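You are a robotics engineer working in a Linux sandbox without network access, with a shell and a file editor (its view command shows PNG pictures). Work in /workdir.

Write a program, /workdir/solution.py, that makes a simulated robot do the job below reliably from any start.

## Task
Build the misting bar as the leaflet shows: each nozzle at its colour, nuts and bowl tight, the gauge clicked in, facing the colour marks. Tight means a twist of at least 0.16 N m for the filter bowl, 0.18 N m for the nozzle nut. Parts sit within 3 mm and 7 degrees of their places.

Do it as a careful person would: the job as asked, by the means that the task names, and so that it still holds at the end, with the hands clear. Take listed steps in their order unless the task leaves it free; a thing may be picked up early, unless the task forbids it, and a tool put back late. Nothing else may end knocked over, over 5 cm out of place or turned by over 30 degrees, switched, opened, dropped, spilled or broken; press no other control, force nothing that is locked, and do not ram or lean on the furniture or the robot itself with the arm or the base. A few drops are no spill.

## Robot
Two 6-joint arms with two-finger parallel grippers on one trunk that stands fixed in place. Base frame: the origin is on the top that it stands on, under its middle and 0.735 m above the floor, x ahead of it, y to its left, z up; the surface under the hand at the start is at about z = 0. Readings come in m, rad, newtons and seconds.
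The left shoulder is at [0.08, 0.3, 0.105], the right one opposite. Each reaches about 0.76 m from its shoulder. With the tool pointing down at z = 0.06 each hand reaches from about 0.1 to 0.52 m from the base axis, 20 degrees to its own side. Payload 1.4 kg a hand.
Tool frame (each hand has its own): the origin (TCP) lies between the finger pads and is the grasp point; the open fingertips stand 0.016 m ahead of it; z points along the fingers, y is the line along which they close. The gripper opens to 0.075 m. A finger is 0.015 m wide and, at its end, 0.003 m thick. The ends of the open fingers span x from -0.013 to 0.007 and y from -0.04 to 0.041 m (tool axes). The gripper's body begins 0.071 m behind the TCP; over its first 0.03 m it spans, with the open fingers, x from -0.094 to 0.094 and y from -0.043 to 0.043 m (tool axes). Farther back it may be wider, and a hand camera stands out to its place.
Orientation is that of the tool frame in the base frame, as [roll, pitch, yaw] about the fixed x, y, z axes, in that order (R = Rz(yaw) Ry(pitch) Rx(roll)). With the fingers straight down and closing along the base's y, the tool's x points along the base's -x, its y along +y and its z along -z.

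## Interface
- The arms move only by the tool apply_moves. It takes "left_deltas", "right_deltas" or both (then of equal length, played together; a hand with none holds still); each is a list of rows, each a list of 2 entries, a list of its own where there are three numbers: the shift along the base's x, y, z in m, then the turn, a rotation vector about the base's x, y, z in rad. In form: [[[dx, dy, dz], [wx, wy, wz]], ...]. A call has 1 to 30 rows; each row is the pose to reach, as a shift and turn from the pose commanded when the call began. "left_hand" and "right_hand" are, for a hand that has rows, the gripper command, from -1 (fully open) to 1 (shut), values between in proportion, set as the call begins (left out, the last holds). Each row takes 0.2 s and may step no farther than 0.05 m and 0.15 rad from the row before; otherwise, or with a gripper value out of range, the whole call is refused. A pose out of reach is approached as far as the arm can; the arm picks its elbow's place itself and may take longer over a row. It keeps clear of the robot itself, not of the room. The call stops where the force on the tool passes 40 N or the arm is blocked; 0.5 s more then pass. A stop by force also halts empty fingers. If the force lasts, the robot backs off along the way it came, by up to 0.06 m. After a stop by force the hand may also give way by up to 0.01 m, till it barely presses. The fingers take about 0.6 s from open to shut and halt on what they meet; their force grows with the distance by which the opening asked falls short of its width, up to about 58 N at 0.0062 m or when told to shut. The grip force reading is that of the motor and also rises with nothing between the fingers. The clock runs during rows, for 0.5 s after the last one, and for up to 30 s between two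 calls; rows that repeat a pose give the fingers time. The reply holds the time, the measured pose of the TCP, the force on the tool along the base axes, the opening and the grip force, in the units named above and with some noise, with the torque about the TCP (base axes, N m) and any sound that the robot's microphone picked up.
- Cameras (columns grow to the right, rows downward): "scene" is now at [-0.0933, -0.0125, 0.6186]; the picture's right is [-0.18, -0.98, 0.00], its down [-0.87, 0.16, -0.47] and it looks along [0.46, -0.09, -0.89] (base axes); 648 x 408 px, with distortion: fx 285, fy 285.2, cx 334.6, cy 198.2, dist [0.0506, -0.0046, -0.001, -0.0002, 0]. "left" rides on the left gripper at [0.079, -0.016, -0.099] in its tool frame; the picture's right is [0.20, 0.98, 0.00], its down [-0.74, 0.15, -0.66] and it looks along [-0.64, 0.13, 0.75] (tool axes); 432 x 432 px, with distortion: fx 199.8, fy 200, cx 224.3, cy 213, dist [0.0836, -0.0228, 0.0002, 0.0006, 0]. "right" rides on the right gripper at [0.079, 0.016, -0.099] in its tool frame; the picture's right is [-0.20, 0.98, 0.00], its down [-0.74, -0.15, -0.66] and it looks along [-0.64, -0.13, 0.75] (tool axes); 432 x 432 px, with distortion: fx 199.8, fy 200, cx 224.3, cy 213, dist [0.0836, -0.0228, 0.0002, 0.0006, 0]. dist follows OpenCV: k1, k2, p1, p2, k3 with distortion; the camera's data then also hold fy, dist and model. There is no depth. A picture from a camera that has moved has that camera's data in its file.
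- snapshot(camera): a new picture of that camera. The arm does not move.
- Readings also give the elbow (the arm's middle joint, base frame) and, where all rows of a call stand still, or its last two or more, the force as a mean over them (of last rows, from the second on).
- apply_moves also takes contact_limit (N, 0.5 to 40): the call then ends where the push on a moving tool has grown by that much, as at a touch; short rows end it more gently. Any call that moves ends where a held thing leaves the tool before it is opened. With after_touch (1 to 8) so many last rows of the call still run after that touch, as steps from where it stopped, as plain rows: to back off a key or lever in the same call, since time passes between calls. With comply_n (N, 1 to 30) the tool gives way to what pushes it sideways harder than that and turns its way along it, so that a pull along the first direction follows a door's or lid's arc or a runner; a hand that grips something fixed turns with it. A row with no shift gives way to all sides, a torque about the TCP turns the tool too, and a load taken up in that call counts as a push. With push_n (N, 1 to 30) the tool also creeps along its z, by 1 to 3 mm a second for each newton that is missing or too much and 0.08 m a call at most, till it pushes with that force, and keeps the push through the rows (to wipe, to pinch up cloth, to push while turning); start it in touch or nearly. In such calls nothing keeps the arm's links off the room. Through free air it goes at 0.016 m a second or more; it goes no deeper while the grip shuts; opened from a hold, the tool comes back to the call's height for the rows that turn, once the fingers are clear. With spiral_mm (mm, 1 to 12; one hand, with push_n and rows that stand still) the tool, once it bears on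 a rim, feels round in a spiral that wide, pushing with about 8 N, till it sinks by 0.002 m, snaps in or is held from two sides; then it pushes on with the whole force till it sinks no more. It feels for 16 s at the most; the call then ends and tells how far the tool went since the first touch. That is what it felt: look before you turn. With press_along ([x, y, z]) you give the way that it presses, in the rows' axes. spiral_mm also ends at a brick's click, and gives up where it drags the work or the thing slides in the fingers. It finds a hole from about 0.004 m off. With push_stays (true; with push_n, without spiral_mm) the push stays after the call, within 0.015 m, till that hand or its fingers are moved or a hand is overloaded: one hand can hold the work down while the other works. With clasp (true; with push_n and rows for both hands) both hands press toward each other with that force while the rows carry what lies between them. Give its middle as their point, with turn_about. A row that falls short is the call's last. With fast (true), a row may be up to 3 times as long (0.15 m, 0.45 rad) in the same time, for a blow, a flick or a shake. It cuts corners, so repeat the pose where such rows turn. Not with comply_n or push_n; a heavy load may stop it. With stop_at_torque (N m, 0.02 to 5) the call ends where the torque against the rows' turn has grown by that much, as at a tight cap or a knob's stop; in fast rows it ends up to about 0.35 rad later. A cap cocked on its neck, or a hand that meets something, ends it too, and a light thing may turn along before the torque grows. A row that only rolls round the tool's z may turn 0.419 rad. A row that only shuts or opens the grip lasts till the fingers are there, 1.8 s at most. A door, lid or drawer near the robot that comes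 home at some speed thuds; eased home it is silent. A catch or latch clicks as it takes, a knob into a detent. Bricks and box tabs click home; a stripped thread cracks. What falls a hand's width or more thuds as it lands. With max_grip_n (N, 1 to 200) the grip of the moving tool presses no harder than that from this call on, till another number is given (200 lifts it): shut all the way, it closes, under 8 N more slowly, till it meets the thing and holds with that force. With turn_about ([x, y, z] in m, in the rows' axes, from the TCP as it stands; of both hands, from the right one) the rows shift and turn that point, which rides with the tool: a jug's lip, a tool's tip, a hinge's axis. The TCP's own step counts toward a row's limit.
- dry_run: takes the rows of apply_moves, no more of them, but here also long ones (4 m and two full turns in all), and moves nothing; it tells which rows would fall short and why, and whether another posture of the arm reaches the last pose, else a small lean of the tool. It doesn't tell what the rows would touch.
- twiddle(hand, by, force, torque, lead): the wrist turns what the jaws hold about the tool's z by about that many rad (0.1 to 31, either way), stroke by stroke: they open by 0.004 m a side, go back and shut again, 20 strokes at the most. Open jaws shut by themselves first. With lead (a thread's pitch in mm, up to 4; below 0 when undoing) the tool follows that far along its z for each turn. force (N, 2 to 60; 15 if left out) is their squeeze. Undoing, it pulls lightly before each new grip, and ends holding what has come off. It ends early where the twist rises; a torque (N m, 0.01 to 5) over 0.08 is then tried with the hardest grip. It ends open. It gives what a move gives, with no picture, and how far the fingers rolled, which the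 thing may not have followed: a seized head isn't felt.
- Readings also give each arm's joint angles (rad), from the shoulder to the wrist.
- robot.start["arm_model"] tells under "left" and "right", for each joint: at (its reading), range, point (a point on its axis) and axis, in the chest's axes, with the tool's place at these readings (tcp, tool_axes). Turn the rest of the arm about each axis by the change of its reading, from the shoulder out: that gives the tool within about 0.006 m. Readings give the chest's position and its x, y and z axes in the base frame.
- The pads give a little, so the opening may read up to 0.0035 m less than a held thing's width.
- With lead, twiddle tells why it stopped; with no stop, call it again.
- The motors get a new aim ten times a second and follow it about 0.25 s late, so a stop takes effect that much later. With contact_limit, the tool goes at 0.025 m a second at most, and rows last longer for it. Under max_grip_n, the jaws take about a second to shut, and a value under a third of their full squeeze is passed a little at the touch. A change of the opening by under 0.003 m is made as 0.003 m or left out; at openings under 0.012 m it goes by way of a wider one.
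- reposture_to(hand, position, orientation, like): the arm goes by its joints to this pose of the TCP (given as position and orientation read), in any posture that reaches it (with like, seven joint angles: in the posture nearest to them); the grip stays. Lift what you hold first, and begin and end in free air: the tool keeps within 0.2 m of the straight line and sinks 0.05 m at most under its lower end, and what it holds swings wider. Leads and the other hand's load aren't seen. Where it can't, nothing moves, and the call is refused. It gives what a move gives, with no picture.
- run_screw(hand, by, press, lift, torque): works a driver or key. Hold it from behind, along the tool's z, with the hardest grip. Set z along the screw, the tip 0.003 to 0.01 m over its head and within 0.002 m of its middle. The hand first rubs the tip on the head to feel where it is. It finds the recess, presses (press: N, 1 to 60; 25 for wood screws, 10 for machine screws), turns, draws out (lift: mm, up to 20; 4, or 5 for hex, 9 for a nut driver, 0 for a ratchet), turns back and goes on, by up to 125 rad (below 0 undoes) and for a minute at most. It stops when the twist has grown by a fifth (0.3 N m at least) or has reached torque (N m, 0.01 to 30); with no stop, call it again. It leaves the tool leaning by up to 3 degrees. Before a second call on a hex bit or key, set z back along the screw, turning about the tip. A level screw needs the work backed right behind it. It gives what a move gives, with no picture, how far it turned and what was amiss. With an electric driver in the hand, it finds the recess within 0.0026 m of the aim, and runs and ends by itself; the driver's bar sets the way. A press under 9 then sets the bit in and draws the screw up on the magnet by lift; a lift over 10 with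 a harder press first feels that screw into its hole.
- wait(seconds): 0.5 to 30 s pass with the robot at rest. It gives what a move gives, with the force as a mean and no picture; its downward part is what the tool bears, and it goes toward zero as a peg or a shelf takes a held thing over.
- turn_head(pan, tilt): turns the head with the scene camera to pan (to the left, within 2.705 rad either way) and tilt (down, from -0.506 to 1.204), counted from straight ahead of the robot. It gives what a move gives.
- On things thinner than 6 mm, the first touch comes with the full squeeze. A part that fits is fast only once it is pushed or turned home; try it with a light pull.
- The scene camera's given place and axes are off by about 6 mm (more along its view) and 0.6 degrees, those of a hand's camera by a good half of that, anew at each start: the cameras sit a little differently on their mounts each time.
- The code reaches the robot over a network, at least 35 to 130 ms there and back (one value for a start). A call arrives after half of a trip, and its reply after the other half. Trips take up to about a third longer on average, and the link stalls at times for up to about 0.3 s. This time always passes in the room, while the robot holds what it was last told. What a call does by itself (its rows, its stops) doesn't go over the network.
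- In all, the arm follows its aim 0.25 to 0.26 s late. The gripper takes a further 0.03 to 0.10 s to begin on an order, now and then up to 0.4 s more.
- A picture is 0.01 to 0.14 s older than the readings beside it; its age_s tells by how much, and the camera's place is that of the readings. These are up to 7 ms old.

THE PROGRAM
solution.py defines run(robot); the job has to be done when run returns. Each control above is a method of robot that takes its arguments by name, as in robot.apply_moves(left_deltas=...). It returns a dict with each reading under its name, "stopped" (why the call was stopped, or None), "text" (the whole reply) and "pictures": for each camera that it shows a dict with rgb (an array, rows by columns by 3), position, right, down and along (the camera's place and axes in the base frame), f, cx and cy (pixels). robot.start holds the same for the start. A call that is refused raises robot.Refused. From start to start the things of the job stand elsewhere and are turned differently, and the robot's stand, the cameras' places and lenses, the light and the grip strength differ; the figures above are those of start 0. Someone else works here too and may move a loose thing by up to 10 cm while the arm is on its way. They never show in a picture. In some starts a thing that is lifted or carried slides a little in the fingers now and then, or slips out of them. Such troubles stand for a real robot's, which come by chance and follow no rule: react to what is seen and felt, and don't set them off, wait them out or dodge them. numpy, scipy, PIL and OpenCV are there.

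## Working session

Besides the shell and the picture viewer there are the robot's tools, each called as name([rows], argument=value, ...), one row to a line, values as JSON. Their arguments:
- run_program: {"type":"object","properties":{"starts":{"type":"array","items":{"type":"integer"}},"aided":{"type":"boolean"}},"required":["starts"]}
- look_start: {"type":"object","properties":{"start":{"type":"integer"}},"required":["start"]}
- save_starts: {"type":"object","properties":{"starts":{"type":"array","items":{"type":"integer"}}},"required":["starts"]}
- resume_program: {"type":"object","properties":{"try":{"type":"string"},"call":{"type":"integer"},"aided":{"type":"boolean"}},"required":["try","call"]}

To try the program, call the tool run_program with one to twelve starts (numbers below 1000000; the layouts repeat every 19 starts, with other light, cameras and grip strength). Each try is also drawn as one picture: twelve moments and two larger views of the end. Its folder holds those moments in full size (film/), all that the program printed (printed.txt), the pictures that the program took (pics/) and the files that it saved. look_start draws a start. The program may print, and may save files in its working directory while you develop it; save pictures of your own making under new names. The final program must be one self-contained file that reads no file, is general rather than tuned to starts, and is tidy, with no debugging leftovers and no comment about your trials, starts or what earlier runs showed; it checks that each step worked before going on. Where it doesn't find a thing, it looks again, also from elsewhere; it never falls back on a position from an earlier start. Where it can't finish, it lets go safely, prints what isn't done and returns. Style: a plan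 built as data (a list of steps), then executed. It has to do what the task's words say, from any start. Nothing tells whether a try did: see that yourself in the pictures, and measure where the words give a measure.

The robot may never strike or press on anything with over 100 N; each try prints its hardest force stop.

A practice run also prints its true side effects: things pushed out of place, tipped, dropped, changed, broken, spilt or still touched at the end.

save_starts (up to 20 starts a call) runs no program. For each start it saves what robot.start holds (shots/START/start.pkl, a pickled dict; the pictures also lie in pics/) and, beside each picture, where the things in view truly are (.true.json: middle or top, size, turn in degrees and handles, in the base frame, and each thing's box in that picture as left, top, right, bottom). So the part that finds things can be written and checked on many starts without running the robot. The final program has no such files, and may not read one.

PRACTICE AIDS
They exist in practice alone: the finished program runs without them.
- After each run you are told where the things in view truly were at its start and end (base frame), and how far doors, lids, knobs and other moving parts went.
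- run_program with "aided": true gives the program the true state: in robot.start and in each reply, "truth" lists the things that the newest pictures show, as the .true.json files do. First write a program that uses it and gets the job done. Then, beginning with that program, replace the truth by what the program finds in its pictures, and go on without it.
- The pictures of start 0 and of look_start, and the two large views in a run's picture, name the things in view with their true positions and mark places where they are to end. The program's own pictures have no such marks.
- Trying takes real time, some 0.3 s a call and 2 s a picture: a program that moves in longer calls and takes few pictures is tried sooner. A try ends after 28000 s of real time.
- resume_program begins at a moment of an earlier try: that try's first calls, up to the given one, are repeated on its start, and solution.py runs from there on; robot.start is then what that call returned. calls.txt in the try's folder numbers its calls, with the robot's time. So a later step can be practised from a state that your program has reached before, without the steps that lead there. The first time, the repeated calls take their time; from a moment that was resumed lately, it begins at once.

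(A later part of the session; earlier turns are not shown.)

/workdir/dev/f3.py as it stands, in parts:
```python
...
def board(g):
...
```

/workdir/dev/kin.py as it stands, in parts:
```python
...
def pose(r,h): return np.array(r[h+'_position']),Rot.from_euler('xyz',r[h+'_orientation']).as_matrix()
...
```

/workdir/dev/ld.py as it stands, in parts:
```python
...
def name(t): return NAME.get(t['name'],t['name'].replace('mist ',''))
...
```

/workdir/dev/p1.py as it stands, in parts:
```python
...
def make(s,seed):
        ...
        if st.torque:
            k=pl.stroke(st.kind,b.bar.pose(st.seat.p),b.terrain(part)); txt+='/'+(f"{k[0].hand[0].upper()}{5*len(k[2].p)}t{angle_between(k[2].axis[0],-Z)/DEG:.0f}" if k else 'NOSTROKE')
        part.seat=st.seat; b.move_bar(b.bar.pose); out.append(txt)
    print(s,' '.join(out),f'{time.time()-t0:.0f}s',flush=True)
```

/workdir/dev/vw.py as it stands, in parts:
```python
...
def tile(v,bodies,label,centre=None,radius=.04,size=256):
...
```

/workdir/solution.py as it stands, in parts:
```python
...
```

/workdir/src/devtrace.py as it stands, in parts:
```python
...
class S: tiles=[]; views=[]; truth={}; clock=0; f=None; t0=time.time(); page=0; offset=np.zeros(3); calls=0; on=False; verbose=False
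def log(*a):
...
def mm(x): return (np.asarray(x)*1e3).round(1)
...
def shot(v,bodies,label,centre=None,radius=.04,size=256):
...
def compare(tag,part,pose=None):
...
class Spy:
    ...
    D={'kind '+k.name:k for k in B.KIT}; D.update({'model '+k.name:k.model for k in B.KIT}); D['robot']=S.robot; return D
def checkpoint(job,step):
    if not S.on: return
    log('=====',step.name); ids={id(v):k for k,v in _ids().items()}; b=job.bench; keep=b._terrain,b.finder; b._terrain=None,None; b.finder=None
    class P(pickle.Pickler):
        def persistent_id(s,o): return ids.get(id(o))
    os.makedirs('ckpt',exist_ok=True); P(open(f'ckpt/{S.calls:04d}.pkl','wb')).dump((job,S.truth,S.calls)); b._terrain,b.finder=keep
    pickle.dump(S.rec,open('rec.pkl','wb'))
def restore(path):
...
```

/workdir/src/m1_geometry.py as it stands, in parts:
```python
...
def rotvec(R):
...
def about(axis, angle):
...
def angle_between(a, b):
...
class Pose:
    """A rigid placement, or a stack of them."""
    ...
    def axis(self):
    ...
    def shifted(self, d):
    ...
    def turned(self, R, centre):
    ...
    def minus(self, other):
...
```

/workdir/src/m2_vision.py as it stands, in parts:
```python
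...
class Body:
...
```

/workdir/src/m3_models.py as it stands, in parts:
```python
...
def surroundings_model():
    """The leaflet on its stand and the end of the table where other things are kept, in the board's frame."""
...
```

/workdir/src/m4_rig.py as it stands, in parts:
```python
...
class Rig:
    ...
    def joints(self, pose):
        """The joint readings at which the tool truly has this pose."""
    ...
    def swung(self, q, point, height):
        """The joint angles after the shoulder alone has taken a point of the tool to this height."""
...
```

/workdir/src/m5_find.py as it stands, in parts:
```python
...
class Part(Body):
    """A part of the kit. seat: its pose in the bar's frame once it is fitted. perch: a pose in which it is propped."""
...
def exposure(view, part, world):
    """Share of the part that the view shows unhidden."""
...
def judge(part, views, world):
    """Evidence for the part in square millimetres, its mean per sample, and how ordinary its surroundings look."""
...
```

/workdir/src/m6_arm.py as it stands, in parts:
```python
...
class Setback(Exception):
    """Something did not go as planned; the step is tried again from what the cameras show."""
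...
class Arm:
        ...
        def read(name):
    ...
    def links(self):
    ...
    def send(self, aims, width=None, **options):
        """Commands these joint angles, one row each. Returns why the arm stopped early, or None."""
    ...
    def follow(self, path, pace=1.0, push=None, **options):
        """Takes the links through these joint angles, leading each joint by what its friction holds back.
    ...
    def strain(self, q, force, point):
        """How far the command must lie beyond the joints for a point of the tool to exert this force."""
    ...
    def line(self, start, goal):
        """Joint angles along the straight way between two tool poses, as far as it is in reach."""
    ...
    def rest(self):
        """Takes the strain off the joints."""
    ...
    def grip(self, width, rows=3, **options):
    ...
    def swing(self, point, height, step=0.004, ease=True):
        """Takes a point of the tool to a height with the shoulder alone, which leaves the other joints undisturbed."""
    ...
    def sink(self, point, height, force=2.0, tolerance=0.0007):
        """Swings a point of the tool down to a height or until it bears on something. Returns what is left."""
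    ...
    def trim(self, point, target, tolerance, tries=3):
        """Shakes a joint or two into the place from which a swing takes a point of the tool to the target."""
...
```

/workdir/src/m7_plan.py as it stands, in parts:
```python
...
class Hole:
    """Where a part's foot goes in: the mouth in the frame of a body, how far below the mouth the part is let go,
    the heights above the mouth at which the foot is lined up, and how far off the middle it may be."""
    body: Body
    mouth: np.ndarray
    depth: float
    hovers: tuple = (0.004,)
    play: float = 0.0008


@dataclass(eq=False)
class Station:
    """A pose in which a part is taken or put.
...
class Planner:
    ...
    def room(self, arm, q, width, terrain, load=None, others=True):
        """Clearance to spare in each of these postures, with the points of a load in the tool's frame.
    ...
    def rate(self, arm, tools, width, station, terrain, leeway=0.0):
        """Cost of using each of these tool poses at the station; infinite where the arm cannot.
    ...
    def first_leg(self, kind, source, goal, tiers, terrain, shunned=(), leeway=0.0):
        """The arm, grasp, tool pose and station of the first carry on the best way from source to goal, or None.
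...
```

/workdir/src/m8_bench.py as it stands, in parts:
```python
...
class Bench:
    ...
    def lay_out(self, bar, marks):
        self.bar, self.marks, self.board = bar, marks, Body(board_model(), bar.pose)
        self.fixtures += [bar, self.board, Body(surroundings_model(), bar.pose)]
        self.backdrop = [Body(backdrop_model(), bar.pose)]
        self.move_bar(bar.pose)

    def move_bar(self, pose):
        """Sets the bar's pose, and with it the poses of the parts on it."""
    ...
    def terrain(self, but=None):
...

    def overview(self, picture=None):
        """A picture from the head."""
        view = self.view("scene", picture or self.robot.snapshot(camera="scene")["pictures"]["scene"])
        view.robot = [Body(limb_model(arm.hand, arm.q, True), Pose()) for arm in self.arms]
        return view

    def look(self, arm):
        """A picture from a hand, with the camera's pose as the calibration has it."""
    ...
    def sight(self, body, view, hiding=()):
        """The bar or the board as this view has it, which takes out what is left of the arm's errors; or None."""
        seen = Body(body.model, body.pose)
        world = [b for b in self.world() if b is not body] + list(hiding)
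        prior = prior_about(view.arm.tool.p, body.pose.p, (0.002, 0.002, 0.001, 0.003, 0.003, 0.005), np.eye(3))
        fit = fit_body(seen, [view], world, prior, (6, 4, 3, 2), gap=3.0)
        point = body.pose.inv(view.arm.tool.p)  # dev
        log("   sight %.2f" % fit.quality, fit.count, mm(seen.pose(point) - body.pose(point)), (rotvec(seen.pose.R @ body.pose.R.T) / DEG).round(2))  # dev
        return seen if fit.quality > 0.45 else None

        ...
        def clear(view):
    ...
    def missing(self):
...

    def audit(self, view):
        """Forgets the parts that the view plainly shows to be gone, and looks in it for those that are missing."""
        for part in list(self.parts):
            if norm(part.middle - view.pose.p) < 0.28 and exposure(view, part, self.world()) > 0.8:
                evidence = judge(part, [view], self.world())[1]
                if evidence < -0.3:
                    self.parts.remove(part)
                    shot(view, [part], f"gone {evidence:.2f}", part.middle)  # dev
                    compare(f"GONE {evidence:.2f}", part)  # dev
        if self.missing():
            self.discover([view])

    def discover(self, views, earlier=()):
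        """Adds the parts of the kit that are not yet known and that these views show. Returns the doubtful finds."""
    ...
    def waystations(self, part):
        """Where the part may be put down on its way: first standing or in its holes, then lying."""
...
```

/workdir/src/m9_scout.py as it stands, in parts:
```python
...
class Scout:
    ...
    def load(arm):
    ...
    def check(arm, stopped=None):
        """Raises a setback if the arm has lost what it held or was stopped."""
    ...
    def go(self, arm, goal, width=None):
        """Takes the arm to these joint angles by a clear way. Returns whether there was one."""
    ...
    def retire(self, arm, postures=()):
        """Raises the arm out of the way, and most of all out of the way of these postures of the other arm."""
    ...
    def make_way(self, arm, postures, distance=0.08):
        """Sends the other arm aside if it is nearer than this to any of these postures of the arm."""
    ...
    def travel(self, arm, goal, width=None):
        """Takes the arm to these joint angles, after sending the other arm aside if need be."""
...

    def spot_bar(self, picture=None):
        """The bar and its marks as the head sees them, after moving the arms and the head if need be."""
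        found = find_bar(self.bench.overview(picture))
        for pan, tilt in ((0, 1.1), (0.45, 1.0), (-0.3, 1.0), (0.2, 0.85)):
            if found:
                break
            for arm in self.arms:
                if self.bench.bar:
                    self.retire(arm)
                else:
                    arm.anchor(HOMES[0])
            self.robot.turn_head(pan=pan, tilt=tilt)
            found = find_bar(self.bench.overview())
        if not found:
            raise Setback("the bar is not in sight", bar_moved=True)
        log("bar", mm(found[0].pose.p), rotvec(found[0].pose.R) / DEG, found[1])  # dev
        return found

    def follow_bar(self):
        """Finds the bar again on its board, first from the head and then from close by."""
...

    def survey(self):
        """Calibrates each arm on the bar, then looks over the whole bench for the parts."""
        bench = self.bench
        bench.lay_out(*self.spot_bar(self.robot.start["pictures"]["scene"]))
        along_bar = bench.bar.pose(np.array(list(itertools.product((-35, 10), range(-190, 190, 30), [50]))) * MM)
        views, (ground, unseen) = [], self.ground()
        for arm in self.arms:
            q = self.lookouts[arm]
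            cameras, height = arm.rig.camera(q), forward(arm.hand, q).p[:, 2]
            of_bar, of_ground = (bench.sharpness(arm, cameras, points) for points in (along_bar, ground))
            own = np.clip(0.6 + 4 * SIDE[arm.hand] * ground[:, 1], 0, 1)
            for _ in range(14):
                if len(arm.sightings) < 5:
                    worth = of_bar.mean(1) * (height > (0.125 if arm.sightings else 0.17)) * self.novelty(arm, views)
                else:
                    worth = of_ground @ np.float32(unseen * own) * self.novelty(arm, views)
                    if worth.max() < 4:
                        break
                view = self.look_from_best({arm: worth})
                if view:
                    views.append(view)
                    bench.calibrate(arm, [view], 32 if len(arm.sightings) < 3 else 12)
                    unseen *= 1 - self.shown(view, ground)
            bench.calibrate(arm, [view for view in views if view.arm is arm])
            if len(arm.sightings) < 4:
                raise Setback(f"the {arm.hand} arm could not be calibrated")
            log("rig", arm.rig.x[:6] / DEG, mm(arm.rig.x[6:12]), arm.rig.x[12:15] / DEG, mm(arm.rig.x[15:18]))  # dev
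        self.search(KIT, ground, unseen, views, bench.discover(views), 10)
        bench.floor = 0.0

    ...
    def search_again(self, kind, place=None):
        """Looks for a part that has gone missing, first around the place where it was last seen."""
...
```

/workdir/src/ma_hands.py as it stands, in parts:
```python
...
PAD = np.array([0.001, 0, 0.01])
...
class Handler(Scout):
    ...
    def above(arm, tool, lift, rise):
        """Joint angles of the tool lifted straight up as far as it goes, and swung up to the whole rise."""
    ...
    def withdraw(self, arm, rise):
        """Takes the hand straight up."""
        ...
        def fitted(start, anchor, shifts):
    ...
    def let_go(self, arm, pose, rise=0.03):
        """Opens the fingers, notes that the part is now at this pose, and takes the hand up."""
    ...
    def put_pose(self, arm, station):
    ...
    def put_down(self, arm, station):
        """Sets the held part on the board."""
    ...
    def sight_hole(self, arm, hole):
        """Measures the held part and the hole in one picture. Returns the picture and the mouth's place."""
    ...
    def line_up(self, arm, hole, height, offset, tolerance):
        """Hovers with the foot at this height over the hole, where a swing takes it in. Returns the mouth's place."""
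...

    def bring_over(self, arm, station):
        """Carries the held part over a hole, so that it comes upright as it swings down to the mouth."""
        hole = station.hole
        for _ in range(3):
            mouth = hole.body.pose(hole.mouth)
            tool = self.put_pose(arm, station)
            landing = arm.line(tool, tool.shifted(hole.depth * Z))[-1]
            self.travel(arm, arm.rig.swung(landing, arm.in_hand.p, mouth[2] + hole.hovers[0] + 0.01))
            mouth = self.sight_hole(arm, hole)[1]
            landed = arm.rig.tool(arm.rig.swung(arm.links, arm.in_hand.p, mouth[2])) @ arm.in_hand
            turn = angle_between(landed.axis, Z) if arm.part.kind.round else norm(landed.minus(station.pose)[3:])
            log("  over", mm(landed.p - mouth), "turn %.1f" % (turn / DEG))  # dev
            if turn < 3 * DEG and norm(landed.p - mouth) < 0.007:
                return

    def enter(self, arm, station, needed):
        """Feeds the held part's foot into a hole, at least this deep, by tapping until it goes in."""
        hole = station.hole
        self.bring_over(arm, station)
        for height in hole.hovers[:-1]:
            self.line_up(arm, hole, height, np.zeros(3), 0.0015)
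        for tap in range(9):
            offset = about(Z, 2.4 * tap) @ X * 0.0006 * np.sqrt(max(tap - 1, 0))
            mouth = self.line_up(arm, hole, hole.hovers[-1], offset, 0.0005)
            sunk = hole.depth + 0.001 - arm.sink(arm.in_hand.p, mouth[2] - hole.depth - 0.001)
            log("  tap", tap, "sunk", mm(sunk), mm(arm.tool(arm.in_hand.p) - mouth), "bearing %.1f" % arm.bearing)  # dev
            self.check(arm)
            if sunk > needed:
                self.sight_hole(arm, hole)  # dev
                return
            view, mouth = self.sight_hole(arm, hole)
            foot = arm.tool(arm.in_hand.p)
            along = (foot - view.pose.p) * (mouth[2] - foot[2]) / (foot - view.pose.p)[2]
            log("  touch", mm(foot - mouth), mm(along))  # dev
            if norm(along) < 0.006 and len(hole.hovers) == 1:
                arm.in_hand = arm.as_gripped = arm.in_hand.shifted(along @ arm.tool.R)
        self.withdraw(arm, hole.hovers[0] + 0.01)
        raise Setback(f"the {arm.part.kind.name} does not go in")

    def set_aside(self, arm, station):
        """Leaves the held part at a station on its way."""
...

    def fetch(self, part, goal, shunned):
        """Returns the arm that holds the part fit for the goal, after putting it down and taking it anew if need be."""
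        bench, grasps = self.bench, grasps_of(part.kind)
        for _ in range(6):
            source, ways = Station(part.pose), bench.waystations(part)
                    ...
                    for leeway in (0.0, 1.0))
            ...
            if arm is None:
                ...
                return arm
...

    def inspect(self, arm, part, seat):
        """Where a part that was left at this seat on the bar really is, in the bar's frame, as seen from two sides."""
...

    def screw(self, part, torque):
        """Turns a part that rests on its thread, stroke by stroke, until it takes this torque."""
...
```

```bash
cd /workdir; python3 - <<'E'
import sys; sys.path.insert(0,'dev'); from ed import sub
sub('m7','''    the heights above the mouth at which the foot is lined up, and how far off the middle it may be."""''','''    the heights above the mouth at which the foot is lined up, how far off the middle it may be, and the part
    that has to be there already."""''')
sub('m7','''    play: float = 0.0008
''','''    play: float = 0.0008
    under: Part = None
''')
sub('m8','''        seen = Body(body.model, body.pose)
        world = [b for b in self.world() if b is not body] + list(hiding)
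''','''        seen = Body((self.bar if body is self.bar else self.landmark).model, body.pose)
        world = [b for b in self.world() if b not in (body, self.bar)] + list(hiding)
''')
sub('m8','''        self.fixtures += [bar, self.board, Body(surroundings_model(), bar.pose)]''','''        self.fixtures[1:] = [bar, self.board, Body(surroundings_model(), bar.pose)]''')
s=open('src/ma_hands.py').read()
a=s.index('    def bring_over('); b=s.index('    def fetch(')
s=s[:a]+'''    def bring_over(self, arm, station):
        """Carries the held part over a hole, so that it comes to stand as planned when it swings down to the mouth."""
        bench, hole = self.bench, station.hole
        for _ in range(3):
            mouth = hole.body.pose(hole.mouth)
            tool = self.put_pose(arm, station)
            meant, landing = tool @ arm.in_hand, arm.line(tool, tool.shifted(hole.depth * Z))[-1]
            self.travel(arm, arm.rig.swung(landing, arm.in_hand.p, mouth[2] + hole.hovers[0] + 0.01))
            view, mouth = self.sight_hole(arm, hole)
            if hole.under and bench.gone(hole.under, view, 0.4):
                raise Setback(f"the {hole.under.kind.name} has left its place", mouth)
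            landed = arm.rig.tool(arm.rig.swung(arm.links, arm.in_hand.p, mouth[2])) @ arm.in_hand
            turn = angle_between(landed.axis, meant.axis) if arm.part.kind.round else norm(landed.minus(meant)[3:])
            log("  over", mm(landed.p - mouth), "turn %.1f" % (turn / DEG), "lean %.0f" % (angle_between(meant.axis, Z) / DEG), "tool %.0f" % (angle_between(tool.axis, -Z) / DEG))  # dev
            if turn < 3 * DEG + station.slack / 3 and norm(landed.p - mouth) < 0.007:
                return

    def enter(self, arm, station, needed):
        """Feeds the held part's foot into a hole, at least this deep, by tapping until it goes in."""
        hole = station.hole
        self.bring_over(arm, station)
        for height in hole.hovers[:-1]:
            self.line_up(arm, hole, height, np.zeros(3), 0.0015)
        for tap in range(9):
            offset = about(Z, 2.4 * tap) @ X * 0.75 * hole.play * np.sqrt(max(tap - 1, 0))
            mouth = self.line_up(arm, hole, hole.hovers[-1], offset, 0.62 * hole.play)
            sunk = hole.depth + 0.001 - arm.sink(arm.in_hand.p, mouth[2] - hole.depth - 0.001)
            log("  tap", tap, "sunk", mm(sunk), mm(arm.tool(arm.in_hand.p) - mouth), "bearing %.1f" % arm.bearing)  # dev
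            self.check(arm)
            if sunk > needed:
                self.sight_hole(arm, hole)  # dev
                return
            view, mouth = self.sight_hole(arm, hole)
            foot = arm.tool(arm.in_hand.p)
            along = (foot - view.pose.p) * (mouth[2] - foot[2]) / (foot - view.pose.p)[2]
            log("  touch", mm(foot - mouth), mm(along))  # dev
            if norm(along) < 0.006 and len(hole.hovers) == 1 and hole.body is self.bench.bar:
                arm.in_hand = arm.as_gripped = arm.in_hand.shifted(along @ arm.tool.R)
        self.withdraw(arm, hole.hovers[0] + 0.01)
        raise Setback(f"the {arm.part.kind.name} does not go in")

    def set_aside(self, arm, station):
        """Leaves the held part at a station on its way."""
        if station.hole:
            self.enter(arm, station, 0.6 * station.hole.depth - 0.009 * np.sin(station.slack))
            self.let_go(arm, station.pose)
        else:
            self.put_down(arm, station)

'''+s[b:]
a=s.index('    def screw(')
s=s[:a]+'''    def come_over(self, arm, part, tools, opening):
        """Brings the hand over a part on the bar. Returns the tool poses as corrected by a look at the bar."""
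        bench = self.bench
        self.make_way(arm, arm.rig.joints(tools))
        self.travel(arm, self.above(arm, tools[0], 0, 0.04)[0], opening)
        seen = bench.sight(bench.bar, bench.look(arm))
        if seen is None or norm(seen.pose(part.seat.p) - bench.bar.pose(part.seat.p)) > 0.006:
            raise Setback("the bar has moved", bar_moved=True)
        return tools.shifted(seen.pose(part.seat.p) - bench.bar.pose(part.seat.p))

    def turn(self, arm, part, tools, strokes, squeeze, pace, torque):
        """Turns a part with up to this many strokes through the tool poses. Returns whether the torque ended one."""
        width = part.kind.turning[0] * MM
        tools = self.come_over(arm, part, tools, width + 0.014)
        path, start, stopped = arm.rig.joints(tools), tools[0](PAD), None
        for stroke in range(strokes):
            self.check(arm, arm.follow(path[::-1] if stroke else path[:1], 1.0 if stroke else 0.2))
            log("  at", mm(arm.tool(PAD) - start))  # dev
            arm.trim(PAD, start, 0.002, 1)
            if abs(arm.tool(PAD)[2] - start[2]) > 0.003:
                arm.swing(PAD, start[2])
            arm.grip(0, 3, max_grip_n=squeeze)
            held = -0.004 < arm.width - width < 0.003
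            w, q0 = arm.width, arm.tool  # dev
            if held:
                stopped = arm.follow(path, pace, (-2.5 * Z, PAD), stop_at_torque=torque)
            log("  stroke", stroke, squeeze, w, arm.width, "turned %.0f" % (-rotvec(arm.tool.R @ q0.R.T)[2] / DEG % 360), mm(arm.tool(PAD) - tools[-1](PAD)), arm.force, arm.moment, stopped)  # dev
            arm.grip(width + 0.014)
            if stopped or not held:
                break
        self.withdraw(arm, 0.04)
        if not held:
            raise Setback(f"the fingers missed the {part.kind.name}", part.middle)
        return bool(stopped) and ("torque" in stopped or "twist" in stopped)

    def screw(self, part, torque):
        """Runs a part down its thread with a light grip, then tightens it slowly to this torque. Returns the arm."""
        bench, squeeze = self.bench, part.kind.turning[2]
        stroke = self.planner.stroke(part.kind, bench.bar.pose(part.seat.p) - 0.003 * Z, bench.terrain(part))
        if stroke is None:
            raise Setback(f"there is no room to turn the {part.kind.name}")
        arm, tools = stroke
        count = len(tools.p)
        log("stroke", arm.hand, 5 * count, "tilt %.0f" % (angle_between(tools.axis[0], -Z) / DEG))  # dev
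        for _ in range(4):
            if not self.turn(arm, part, tools, 330 // count + 1, squeeze, 1.0, 0.14):
                break
            if self.turn(arm, part, tools[max(count // 2 - 5, 0):][:10], 1, 1.6 * squeeze, 0.2, torque):
                return arm
        raise Setback(f"the {part.kind.name} does not come tight", part.middle)

    def bear_down(self, arm, point, forces):
        """Presses a point of the tool straight down, harder and harder, until there is a click."""
        arm.clicked = False
        top = arm.tool(point)  # dev
        for force in forces:
            stopped = arm.send(np.tile(arm.q + arm.strain(arm.q, -force * Z, point), (2, 1)))
            log("  push", force, mm(arm.tool(point) - top), arm.force, arm.clicked)  # dev
            if stopped or arm.clicked:
                break
        arm.rest()
        return arm.clicked

    def push_in(self, arm, pose):
        """Turns the held part in its socket to face like this pose and pushes it in. Returns whether it clicked."""
        tool, foot = arm.tool, arm.in_hand.p
        turn = pose.minus(tool @ arm.in_hand)[5]
        log("  facing %.1f" % (turn / DEG))  # dev
        if abs(turn) > 1.5 * DEG:
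            self.check(arm, arm.follow(arm.line(tool, tool.turned(about(Z, turn), tool(foot))), 0.15))
        arm.grip(0, 2, max_grip_n=55)
        return self.bear_down(arm, foot, np.arange(8, 25, 4))

    def press(self, part):
        """Presses on the gauge's rim with both fingertips until it clicks in. Returns the arm."""
        bench, opening, tips = self.bench, 0.022, np.array([0.001, 0, 0.016])
        R = np.array([about(Z, spin * DEG) @ about(Y, tilt * DEG) @ DOWN for spin in (0, 180) for tilt in range(-30, 31, 5)])
        tools = bench.bar.pose @ part.seat @ Pose(0.062 * Z - R @ tips, R)
        costs = np.array([self.planner.rate(arm, tools, np.full(len(R), opening), Station(None, 0.0, gap=0.0),
                                            bench.terrain(part)) for arm in self.arms])
        if costs.min() == np.inf:
            raise Setback("the gauge's top is out of reach")
        a, best = np.unravel_index(costs.argmin(), costs.shape)
        arm = self.arms[a]
        rim = self.come_over(arm, part, tools[[best]], opening)[0](tips)
        self.check(arm, arm.swing(tips, rim[2] + 0.008))
        arm.trim(tips, rim, 0.0012)
        left = arm.sink(tips, rim[2] - 0.006)
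        log("  on rim", mm(arm.tool(tips) - rim))  # dev
        clicked = left > 0.002 and self.bear_down(arm, tips, np.arange(12, 37, 4))
        self.withdraw(arm, 0.035)
        if not clicked:
            raise Setback("the gauge does not click in", part.middle)
        return arm
'''
open('src/ma_hands.py','w').write(s)
s=open('src/m8_bench.py').read()
a=s.index('    def audit('); b=s.index('        if self.missing():\n            self.discover([view])')
s=s[:a]+'''    def gone(self, part, view, shown):
        """Whether the view, which has to show this share of the part's place, has it empty. Forgets the part if so."""
        world = self.world() + [arm.part for arm in self.arms if arm.part is not None and arm is view.arm]
        if norm(part.middle - view.pose.p) > 0.28 or exposure(view, part, world) < shown:
            return False
        evidence = judge(part, [view], world)[1]
        log("   there %.2f" % evidence, part.kind.name) if shown < 0.8 else 0  # dev
        if evidence < -0.3:
            self.parts.remove(part)
            shot(view, [part], f"gone {evidence:.2f}", part.middle)  # dev
            compare(f"GONE {evidence:.2f}", part)  # dev
        return evidence < -0.3

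    def audit(self, view):
        """Forgets the parts that the view plainly shows to be gone, and looks in it for those that are missing."""
        for part in list(self.parts):
            self.gone(part, view, 0.8)
'''+s[b:]
open('src/m8_bench.py','w').write(s)
sub('m9','''    def survey(self):
        """Calibrates each arm on the bar, then looks over the whole bench for the parts."""
        bench = self.bench
        bench.lay_out(*self.spot_bar(self.robot.start["pictures"]["scene"]))''','''    def survey(self):
        """Calibrates each arm on the bar, then looks over the whole bench for the parts."""
        bench = self.bench
        bench.lay_out(*self.spot_bar())
        for arm in self.arms:
            arm.sightings.clear()''')
sub('m9','''    def spot_bar(self, picture=None):''','''    def spot_bar(self):''')
sub('m9','''self.bench.overview(picture))''','''self.bench.overview())''')
sub('m8','''    def overview(self, picture=None):''','''    def overview(self):''')
sub('m8','''picture or self.robot.snapshot''','''self.robot.snapshot''')
E
cat > src/mb_job.py <<'E'
from ma_hands import *  # dev
import traceback  # dev

# ---------------------------------------------------------------- the plan and its execution

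@dataclass(eq=False)
class Step:
    """One part to be fitted. Heights are those of its foot over the table, in mm.

    y: its port along the bar. mouth: where it enters. release: where it is let go. rest: where it then stays.
    home: where it is when fastened. torque: the twist with which it is screwed down; without, it is clicked in.
    hovers: the heights over the mouth at which it is lined up. tilt: how far the tool may lean from its axis.
    under: the step whose part lies beneath it."""
    name: str
    kind: Kind
    y: float
    mouth: float
    release: float
    rest: float
    home: float = None
    torque: float = 0.0
    hovers: tuple = (4,)
    tilt: float = 50
    under: "Step" = None
    part: Part = None
    fastened: bool = False
    setbacks: int = 0

    def seat(self, height):
        return Pose(np.array([0, self.y, height]) * MM)

    def station(self, bench):
        under = self.under and self.under.part
        centre = under.seat.p if under and under.kind is STRAINER else self.seat(0).p
        hole = Hole(bench.bar, np.r_[centre[:2], self.mouth * MM], (self.mouth - self.release) * MM,
                    tuple(height * MM for height in self.hovers), under=under)
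        return Station(bench.bar.pose @ Pose(hole.mouth - hole.depth * Z), hole.depth, tilt=self.tilt * DEG, gap=0.011, hole=hole)


def make_plan(marks):
    """The leaflet's steps in their order. marks: the colours of the marks from the filter's end on."""
    screen = Step("screen in the filter head", SCREEN, FILTER_Y, PORT_TOP, 69, 68.5)
    bowl = Step("bowl screwed over the screen", BOWL, FILTER_Y, PORT_TOP, 75, 76.5, 69.5, 0.3, (47, 6), 20, screen)
    strainers = [Step(f"strainer in the {colour} port", STRAINER, y, PORT_TOP, 68, 62.5) for colour, y in zip(marks, PORT_Y)]
    nozzles = [Step(f"{colour} nozzle on its strainer", NOZZLES[colour], step.y, 83.2, 79.5, 79.5, tilt=35, under=step)
               for colour, step in zip(marks, strainers)]
    nuts = [Step(f"nut screwed over the {colour} nozzle", NUT, step.y, PORT_TOP, 75.5, 75.5, 68.7, 0.3, (35, 13), 25, step)
            for colour, step in zip(marks, nozzles)]
    gauge = Step("gauge clicked in, facing the marks", GAUGE, GAUGE_Y, GAUGE_TOP, 65, 63, 62.5, tilt=35)
    return [screen, bowl, *strainers, *nozzles, *nuts, gauge]


class Job(Handler):
    """Carries the steps out, and tries each again from what the cameras show when it fails."""

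    ATTEMPTS = 10

    def __init__(self, robot):
        super().__init__(robot)
        self.plan, self.setback, self.last_seen, self.shunned = [], None, None, []

    def seated(self, step):
        return step.part in self.bench.parts and step.part.seat is not None

    def done(self, step):
        return self.seated(step) and (step.fastened or not step.home)

    def loose_part(self, step):
        """The loose part of the step's kind that lies best, looked for anew if none is known."""
        for search in (False, True):
            if search:
                self.search_again(step.kind, self.last_seen)
            parts = [part for part in self.bench.parts if part.kind is step.kind and not part.seat]
            if parts:
                goal = self.bench.bar.pose(step.seat(step.rest).p)
                return min(parts, key=lambda part: norm(part.middle - goal) + 0.1 * part.tip)
        raise Setback(f"the {step.kind.name} is nowhere to be seen")

    def approve(self, arm, step, height, leeway):
        """Sees that the step's part sits at this height, give or take the leeway, and notes its seat."""
        part, wanted = step.part, step.seat(height)
        part.seat = None
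        seat = self.inspect(arm, part, wanted)
        off, part.perch = seat.minus(wanted), part.pose
        if norm(off[:2]) > 0.0025 or abs(off[2]) > leeway or norm(off[3:5] if part.kind.round else off[3:]) > 6.5 * DEG:
            step.fastened = False
            raise Setback(f"the {step.kind.name} does not sit right", part.middle)
        part.seat = wanted.shifted(np.clip(off[:3], -0.0006, 0.0006) * [1, 1, 0])
        self.bench.move_bar(self.bench.bar.pose)

    def fit(self, step):
        """Brings a part to its seat."""
        bench, goal = self.bench, step.station(self.bench)
        arm = self.fetch(self.loose_part(step), goal, self.shunned)
        self.enter(arm, goal, min(0.7 * goal.hole.depth, 0.005) - 0.003 * bool(step.torque))
        step.fastened = step.kind is GAUGE and self.push_in(arm, goal.pose)
        step.part = self.let_go(arm, bench.bar.pose @ step.seat(step.rest), 0.035)
        self.approve(arm, step, step.rest, 0.008 if step.torque else 0.0025)

    def fasten(self, step):
        """Screws or presses a part home."""
        arm = self.screw(step.part, step.torque) if step.torque else self.press(step.part)
        step.fastened = True
        self.approve(arm, step, step.home, 0.003)

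    def put_away(self, arm):
        """Sets down what the hand holds, at the first free place where it can."""
        standing, lying = self.bench.waystations(arm.part)
        stations = [Station(each.pose, slack=slack) for slack in (10 * DEG, 45 * DEG, 90 * DEG)
                    for each in standing + lying if not each.hole]
        station = next((each for each in stations if self.planner.put_pose(arm, each, self.bench.terrain())), None)
        if station is None:
            raise Setback(f"there is no place to put the {arm.part.kind.name}")
        self.put_down(arm, station)

    def recover(self, setback):
        """Frees the hands and finds the bar again if it is in doubt."""
        self.last_seen = setback.place
        for arm in self.arms:
            if self.planner.room(arm, arm.links[None], arm.width, self.bench.terrain(), self.load(arm), False)[0] < 0.004:
                self.withdraw(arm, 0.035)
        if setback.bar_moved:
            self.follow_bar()
        for arm in self.arms:
            if arm.part:
                self.put_away(arm)

    def attempt(self, name, action):
        """Recovers from the last setback, if any, and does the action. Returns whether that went well."""
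        try:
            if self.setback and self.plan:
                self.recover(self.setback)
            self.setback = None
            checkpoint(self, name)  # dev
            action()
        except (Setback, self.robot.Refused, ValueError, LookupError) as error:
            self.setback = error if isinstance(error, Setback) else Setback(str(error))
            log("!!!", error if isinstance(error, Setback) else traceback.format_exc())  # dev
            print(f"{name}: {error}")
        return self.setback is None

    def prepare(self):
        """Looks the bench over and makes the plan."""
        if any(self.attempt("survey", self.survey) for _ in range(3)):
            self.plan = make_plan(self.bench.marks)

    def work(self):
        """Goes on with the first step that is not done, until all are or one keeps failing."""
        while (step := next((step for step in self.plan if not self.done(step)), None)) and step.setbacks < self.ATTEMPTS:
            if self.attempt(step.name, lambda: (self.fasten if self.seated(step) else self.fit)(step)):
                self.shunned.clear()
            else:
                step.setbacks += 1

    def finish(self):
        """Sets down whatever is still held, raises the hands clear and tells what is not done."""
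        for arm in self.arms if self.bench.bar else ():
            any(self.attempt("clearing the hands", lambda: self.retire(arm)) for _ in range(3))
        undone = [step.name for step in self.plan if not self.done(step)] if self.plan else ["any of the steps"]
        print("Not done: " + "; ".join(undone) if undone else "The misting bar is built.")


def run(robot):
    cv2.setNumThreads(1)
    job = Job(robot)
    job.prepare()
    job.work()
    job.finish()
E
sed -i 's/def checkpoint(job,step):/def checkpoint(job,name):/; s/log(.=====.,step.name); /log("=====",name)\n    if not job.plan: return\n    /' src/devtrace.py
cat > dev/harness.py <<'E'
import os; os.environ['OMP_NUM_THREADS']='1'; os.environ['OPENBLAS_NUM_THREADS']='1'
import sys,json,shutil
cfg=json.load(open('/workdir/dev/cfg.json'))
sys.path.insert(0,'/workdir/src')
from mb_job import *
import traceback
def run(robot):
    cv2.setNumThreads(1); spy=Spy(robot); n=os.getcwd().split('start')[-1].split('_')[0]
    exec(cfg.get('patch',{}).get(n,''),globals())
    try:
        if cfg.get('resume'):
            job=restore('/workdir/runs/'+cfg['resume'])
        else:
            job=Job(spy); job.prepare()
        only=cfg.get('only',{}).get(n)
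        if only:
            full=getattr(job,'full',job.plan); job.full=full; job.plan=[full[i] for i in only]
        job.work(); job.finish()
        log('undone',[s.name for s in job.plan if not job.done(s)])
    except Exception:
        log(traceback.format_exc()); print(traceback.format_exc()[-200:])
    pickle.dump(S.rec,open('rec.pkl','wb'))
    import resource; log('maxrss',resource.getrusage(resource.RUSAGE_SELF).ru_maxrss//1024)
E
cp dev/harness.py solution.py
sed -i 's/b.bar.pose(st.seat.p)/b.bar.pose(st.seat(st.rest).p)/; s/part.seat=st.seat;/part.seat=st.seat(st.rest); st.part=part;/; s/k\[2\]/k[1]/g' dev/p1.py
(python3 dev/p1.py 0,1,2,3,4,5,6,7,8,9 0 > /tmp/pa.txt 2>&1 &); python3 dev/p1.py 10,11,12,13,14,15,16,17,18 0 > /tmp/pb.txt 2>&1; sleep 15; cat /tmp/pa.txt /tmp/pb.txt
```

```text
0 scr:L15 bow:L100[4.3]>l>R-50>s>L15/L205t5 str:L15 str:L20 str:L25 str:L35 red:R15 yel:R100[6.5]>l>R60>h>L20 gre:R10 blu:R10 nut:R15/R175t10 nut:R10/R205t5 nut:R10/R205t5 nut:R10/R205t5 gau:L15 8s
1 scr:L15 bow:L15/L165t10 str:R20 str:R10 str:L35 str:L45 red:R100[6.4]>l>R60>h>R20 yel:R10 gre:? blu:R-5 nut:R10/R205t5 nut:R10/R205t5 nut:R10/R205t5 nut:?/R205t5 gau:L-50[3.5]>h>R20 6s
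2 scr:L15 bow:L60[2.8]>s>L10/L205t5 str:R15 str:R-75[4.0]>l>L50 str:L30 str:R15 red:R10 yel:R-10 gre:R-65[5.0]>h>R15 blu:R10 nut:R10/R205t0 nut:R5/R205t5 nut:R5/R205t5 nut:R5/R205t5 gau:L95[6.0]>l>L55>h>R20 10s
3 scr:L10 bow:L65[2.8]>s>L10/L205t0 str:L10 str:L15 str:L20 str:L25 red:FAIL yel:R15 gre:? blu:R100[7.3]>l>L-60>h>L25 nut:R15/L205t0 nut:R10/L205t5 nut:R10/R205t5 nut:R10/R205t5 gau:L-50[3.8]>h>L10 11s
4 scr:L-25 bow:L-60[2.8]>s>L10/L205t5 str:L30 str:R20 str:L20 str:L30 red:R20 yel:R15 gre:R15 blu:R10 nut:R20/L205t5 nut:R15/R205t5 nut:R10/R205t5 nut:R10/R205t5 gau:L-50[3.8]>h>L10 5s
5 scr:L15 bow:L75[3.7]>s>L15/L165t10 str:L20 str:R15 str:L35 str:R15 red:? yel:R10 gre:? blu:R-5 nut:R10/R205t5 nut:R10/R205t5 nut:R10/R205t5 nut:R5/R205t5 gau:L-55[3.9]>h>R20 4s
6 scr:L10 bow:L-65[3.1]>s>L10/L205t0 str:L5 str:L5 str:L10 str:? red:L10 yel:L10 gre:L20 blu:L10 nut:L10/L205t0 nut:L10/L205t5 nut:R25/L205t5 nut:R15/L205t5 gau:L-85[5.7]>l>L-50>h>L5 6s
7 scr:L20 bow:L20/L135t15 str:R15 str:R15 str:R10 str:R30 red:R10 yel:R10 gre:R10 blu:R10 nut:R10/R205t0 nut:R10/R205t5 nut:R15/R205t5 nut:R5/R205t5 gau:L100[6.5]>l>L50>h>R20 8s
8 scr:L15 bow:L-50[2.6]>s>L15/L205t5 str:L15 str:L25 str:L-30[2.6] str:L-35[4.6]>h>R25 red:R15 yel:R15 gre:R10 blu:R10 nut:R15/R175t10 nut:R10/R205t5 nut:R10/R205t5 nut:R10/R205t5 gau:L-60[4.8]>h>L15 8s
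9 scr:L20 bow:L20/L135t15 str:R15 str:R10 str:R20 str:R15 red:R15 yel:R10 gre:R100[6.3]>l>R60>h>R15 blu:R10 nut:R10/R205t0 nut:R15/R205t5 nut:R10/R205t5 nut:R10/R205t5 gau:L95[6.2]>l>L50>h>R20 9s
10 scr:L15 bow:L-60[2.9]>s>L20/L135t15 str:R15 str:R10 str:R20 str:R15 red:? yel:R100[6.7]>l>R65>h>R15 gre:R10 blu:R10 nut:R10/R205t0 nut:R10/R205t5 nut:R10/R205t5 nut:R10/R205t5 gau:L-50[3.5]>h>R20 9s
11 scr:L20 bow:R-50[2.7]>s>L20/L135t15 str:R15 str:R15 str:R15 str:R35 red:R15 yel:R10 gre:R5 blu:R10 nut:R10/R205t0 nut:R10/R205t5 nut:R10/R205t5 nut:R15/R205t5 gau:FAIL 6s
12 scr:L15 bow:L70[3.1]>s>L15/L205t5 str:L15 str:L30 str:L30 str:L35 red:R15 yel:R15 gre:R10 blu:R10 nut:R15/R175t10 nut:R10/R205t5 nut:R10/R205t5 nut:R10/R205t5 gau:FAIL 7s
13 scr:L15 bow:L15/L205t0 str:L15 str:L10 str:L15 str:? red:R100[6.4]>l>L65>h>L10 yel:L10 gre:L20 blu:L15 nut:L10/L205t0 nut:L25/L205t5 nut:R20/L205t5 nut:R15/L205t5 gau:L-90[5.5]>l>L-50>h>L5 5s
14 scr:L15 bow:L-45[2.8]>s>L15/L205t5 str:L15 str:L20 str:L30 str:L-40[2.9] red:R15 yel:R15 gre:? blu:R100[6.6]>l>R60>h>R25 nut:R15/R175t10 nut:R15/R205t5 nut:R15/R205t5 nut:R10/R205t5 gau:L95[6.5]>l>L50>h>R30 9s
15 scr:L85[4.3]>l>L50 bow:L60[2.6]>s>L15/L205t5 str:L15 str:L15 str:? str:? red:R15 yel:R15 gre:? blu:R10 nut:R20/L205t5 nut:R15/R205t5 nut:R15/R205t5 nut:R10/R205t5 gau:L100[7.0]>l>L50>h>L10 7s
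16 scr:L15 bow:L70[3.2]>s>L15/L165t10 str:R15 str:R10 str:R50 str:L45[2.6] red:R15 yel:R10 gre:R10 blu:R10 nut:R10/R205t5 nut:R10/R205t5 nut:R10/R205t5 nut:R40[2.5]>s>R10/R205t5 gau:L-55[4.2]>h>R20 6s
17 scr:R-50[3.0] bow:L70[3.0]>s>L20/L135t15 str:R15 str:R30 str:R35 str:L-10[3.4]>h>R10 red:? yel:R5 gre:R5 blu:R10 nut:R10/R205t0 nut:R10/R205t5 nut:R10/R205t5 nut:R10/R205t5 gau:L-45[2.8]>h>R20 6s
18 scr:L20 bow:L20/L135t15 str:R15 str:L35 str:R35 str:R40 red:R10 yel:R10 gre:R10 blu:R10 nut:R10/R205t0 nut:R10/R205t5 nut:R10/R205t5 nut:R10/R205t5 gau:L95[5.9]>l>L50>h>R20 6s
```

```bash
cd /workdir; cat dev/mock.py | head -50; (timeout 280 python3 dev/mock3.py 1 0,1,2,6,10,14 2>&1 | tail -12; tail -40 /tmp/mock_start1/log.txt | cut -c1-200) 
```

```text
import sys,os,pickle,runpy
sys.path.insert(0,'/workdir/dev')
from kin import *
class Mock:
    class Refused(Exception): pass
    def __init__(s,n):
        s.start=pickle.load(open(f'/workdir/shots/{n}/start.pkl','rb')); s.r=dict(s.start); s.c={h:pose(s.r,h) for h in SIDE}
    def out(s):
        for h,(p,R) in s.c.items():
            s.r[h+'_position']=list(p); s.r[h+'_orientation']=list(Rot.from_matrix(R).as_euler('xyz')); s.r[h+'_joint angles']=list(np.insert(ik(h,p,R),2,0))
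        return dict(s.r)
    def apply_moves(s,**k):
        for h in SIDE:
            rows=k.get(h+'_deltas')
            if not rows: continue
            assert 1<=len(rows)<=30
            p0,R0=s.c[h]; f=3 if k.get('fast') else 1
            for d,w in rows:
                p,R=p0+d,rv(w)@R0
                assert np.linalg.norm(p-s.c[h][0])<=.05*f and np.linalg.norm(lg(R@s.c[h][1].T))<=.15*f,'step'
                assert margin(h,p,R)>0,'reach'
                s.c[h]=(p,R)
            if h+'_hand' in k: s.r[h+'_width']=(1-k[h+'_hand'])*.0375
        return s.out()
    def reposture_to(s,hand,position,orientation,like=None):
        s.c[hand]=(np.array(position),Rot.from_euler('xyz',orientation).as_matrix()); return s.out()
    def snapshot(s,camera): return dict(pictures=s.start['pictures'])
    def __getattr__(s,n): return lambda **k:s.out()
n=int(sys.argv[1]); d=f'/tmp/mock_start{n}'; os.makedirs(d,exist_ok=True); os.chdir(d)
runpy.run_path('/workdir/solution.py')['run'](Mock(n)); print('mock ok')
bowl screwed over the screen: the bowl does not come tight
bowl screwed over the screen: the bowl does not come tight
bowl screwed over the screen: the bowl does not come tight
bowl screwed over the screen: the bowl does not come tight
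bowl screwed over the screen: the bowl does not come tight
bowl screwed over the screen: the bowl does not come tight
bowl screwed over the screen: the bowl does not come tight
bowl screwed over the screen: the bowl does not come tight
bowl screwed over the screen: the bowl does not come tight
bowl screwed over the screen: the bowl does not come tight
Not done: bowl screwed over the screen; strainer in the red port; red nozzle on its strainer; nut screwed over the red nozzle; gauge clicked in, facing the marks
mock ok
[434 0s c14]   stroke 9 20 0.042 0.042 turned 170 [-1.7  0.5 -6.3] [-0.1  0.1  0. ] [-0.02 -0.03  0.  ] None
[436 0s c14] !!! the bowl does not come tight
[436 0s c14] ===== bowl screwed over the screen
[436 0s c14] stroke left 175 tilt 10
[438 0s c14]    sight 0.90 211 [0. 0. 0.] [0. 0. 0.]
[439 0s c14]   at [-0.  0.  0.]
[439 0s c14]    trim [ 0. -0.] [ 0. -0.]
[441 0s c14]   stroke 0 20 0.042 0.042 turned 170 [-1.7  0.5 -6.3] [-0.1  0.1  0. ] [-0.02 -0.03  0.  ] None
[443 0s c14]   at [-0.  0.  0.]
[443 0s c14]    trim [ 0. -0.] [ 0. -0.]
[445 0s c14]   stroke 1 20 0.042 0.042 turned 170 [-1.7  0.5 -6.3] [-0.1  0.1  0. ] [-0.02 -0.03  0.  ] None
[447 0s c14]   at [-0.  0.  0.]
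[447 0s c14]    trim [ 0. -0.] [ 0. -0.]
[449 0s c14]   stroke 2 20 0.042 0.042 turned 170 [-1.7  0.5 -6.3] [-0.1  0.1  0. ] [-0.02 -0.03  0.  ] None
[451 0s c14]   at [-0.  0.  0.]
[451 0s c14]    trim [ 0. -0.] [ 0. -0.]
[453 0s c14]   stroke 3 20 0.042 0.042 turned 170 [-1.7  0.5 -6.3] [-0.1  0.1  0. ] [-0.02 -0.03  0.  ] None
[455 0s c14]   at [-0.  0.  0.]
[455 0s c14]    trim [ 0. -0.] [ 0. -0.]
[457 0s c14]   stroke 4 20 0.042 0.042 turned 170 [-1.7  0.5 -6.3] [-0.1  0.1  0. ] [-0.02 -0.03  0.  ] None
[459 0s c14]   at [-0.  0.  0.]
[459 0s c14]    trim [ 0. -0.] [ 0. -0.]
[461 0s c14]   stroke 5 20 0.042 0.042 turned 170 [-1.7  0.5 -6.3] [-0.1  0.1  0. ] [-0.02 -0.03  0.  ] None
[463 0s c14]   at [-0.  0.  0.]
[463 0s c14]    trim [ 0. -0.] [ 0. -0.]
[465 0s c14]   stroke 6 20 0.042 0.042 turned 170 [-1.7  0.5 -6.3] [-0.1  0.1  0. ] [-0.02 -0.03  0.  ] None
[467 0s c14]   at [-0.  0.  0.]
[467 0s c14]    trim [ 0. -0.] [ 0. -0.]
[469 0s c14]   stroke 7 20 0.042 0.042 turned 170 [-1.7  0.5 -6.3] [-0.1  0.1  0. ] [-0.02 -0.03  0.  ] None
[471 0s c14]   at [-0.  0.  0.]
[471 0s c14]    trim [ 0. -0.] [ 0. -0.]
[473 0s c15]   stroke 8 20 0.042 0.042 turned 170 [-1.7  0.5 -6.3] [-0.1  0.1  0. ] [-0.02 -0.03  0.  ] None
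[475 0s c15]   at [-0.  0.  0.]
[475 0s c15]    trim [ 0. -0.] [ 0. -0.]
[477 0s c15]   stroke 9 20 0.042 0.042 turned 170 [-1.7  0.5 -6.3] [-0.1  0.1  0. ] [-0.02 -0.03  0.  ] None
[479 0s c15] !!! the bowl does not come tight
[479 0s c15] ===== clearing the hands
[480 0s c15] ===== clearing the hands
[482 0s c15] undone ['bowl screwed over the screen', 'strainer in the red port', 'red nozzle on its strainer', 'nut screwed over the red nozzle', 'gauge clicked in, facing the marks']
[482 0s c15] maxrss 143
```

```bash
cd /workdir; cat > dev/p2.py <<'E'
# can lying parts be fetched at every yaw? 
import sys; sys.path.insert(0,'/workdir/dev'); from p1 import *
for s in map(int,sys.argv[1].split(',')):
    b,pl=make(s,0); plan=make_plan(MARKS)
    for st in plan:
        P=[p for p in b.parts if p.kind is st.kind and not p.seat]; goal=st.station(b)
        if P:
            part=min(P,key=lambda p:norm(p.middle-goal.pose.p))
            if part.tip>.5 and st.kind.name.split()[-1] in sys.argv[2]:
                p0=part.pose; out=[]
                for yaw in range(0,360,30):
                    part.pose=p0.turned(about(Z,yaw*DEG),p0(part.model.centre)); leg=None
                    for lee in (0,1):
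                        leg=leg or pl.first_leg(st.kind,Station(part.pose),goal,b.waystations(part),b.terrain(part),(),lee)
                    out.append(f'{S.total:.1f}'+'*'*lee*0 if leg else 'X')
                print(s,st.kind.name,mm(part.middle),'board',mm(b.board.pose.inv(part.middle))[:2],' '.join(out),flush=True)
            part.pose=goal.pose
        else: part=Part(st.kind.model,goal.pose,kind=st.kind); b.parts.append(part)
        part.seat=st.seat(st.rest); st.part=part; b.move_bar(b.bar.pose)
E
timeout 280 python3 dev/p2.py 3,11,12 gauge,nozzle
```

```text
3 red nozzle [ 152.  -315.    16.3] board [-174. -357.] X 7.1 X X X X X X X 7.2 X X
3 blue nozzle [ 155.  -265.    16.4] board [-171. -307.] 7.4 7.4 X X X 7.1 4.7 7.6 X X X 7.5
3 gauge [479.  365.   19.3] board [153. 323.] 3.7 3.8 4.0 5.9 6.6 6.5 6.5 6.6 6.4 4.2 3.9 3.7
11 gauge [435.  123.   19.3] board [ 59. 231.] 3.5 3.5 6.0 6.1 6.5 6.5 X X 6.4 4.4 X X
12 gauge [459.  294.   19.3] board [ 83. 302.] 3.8 X X X 4.4 6.4 X X 6.9 6.5 4.5 4.0
```

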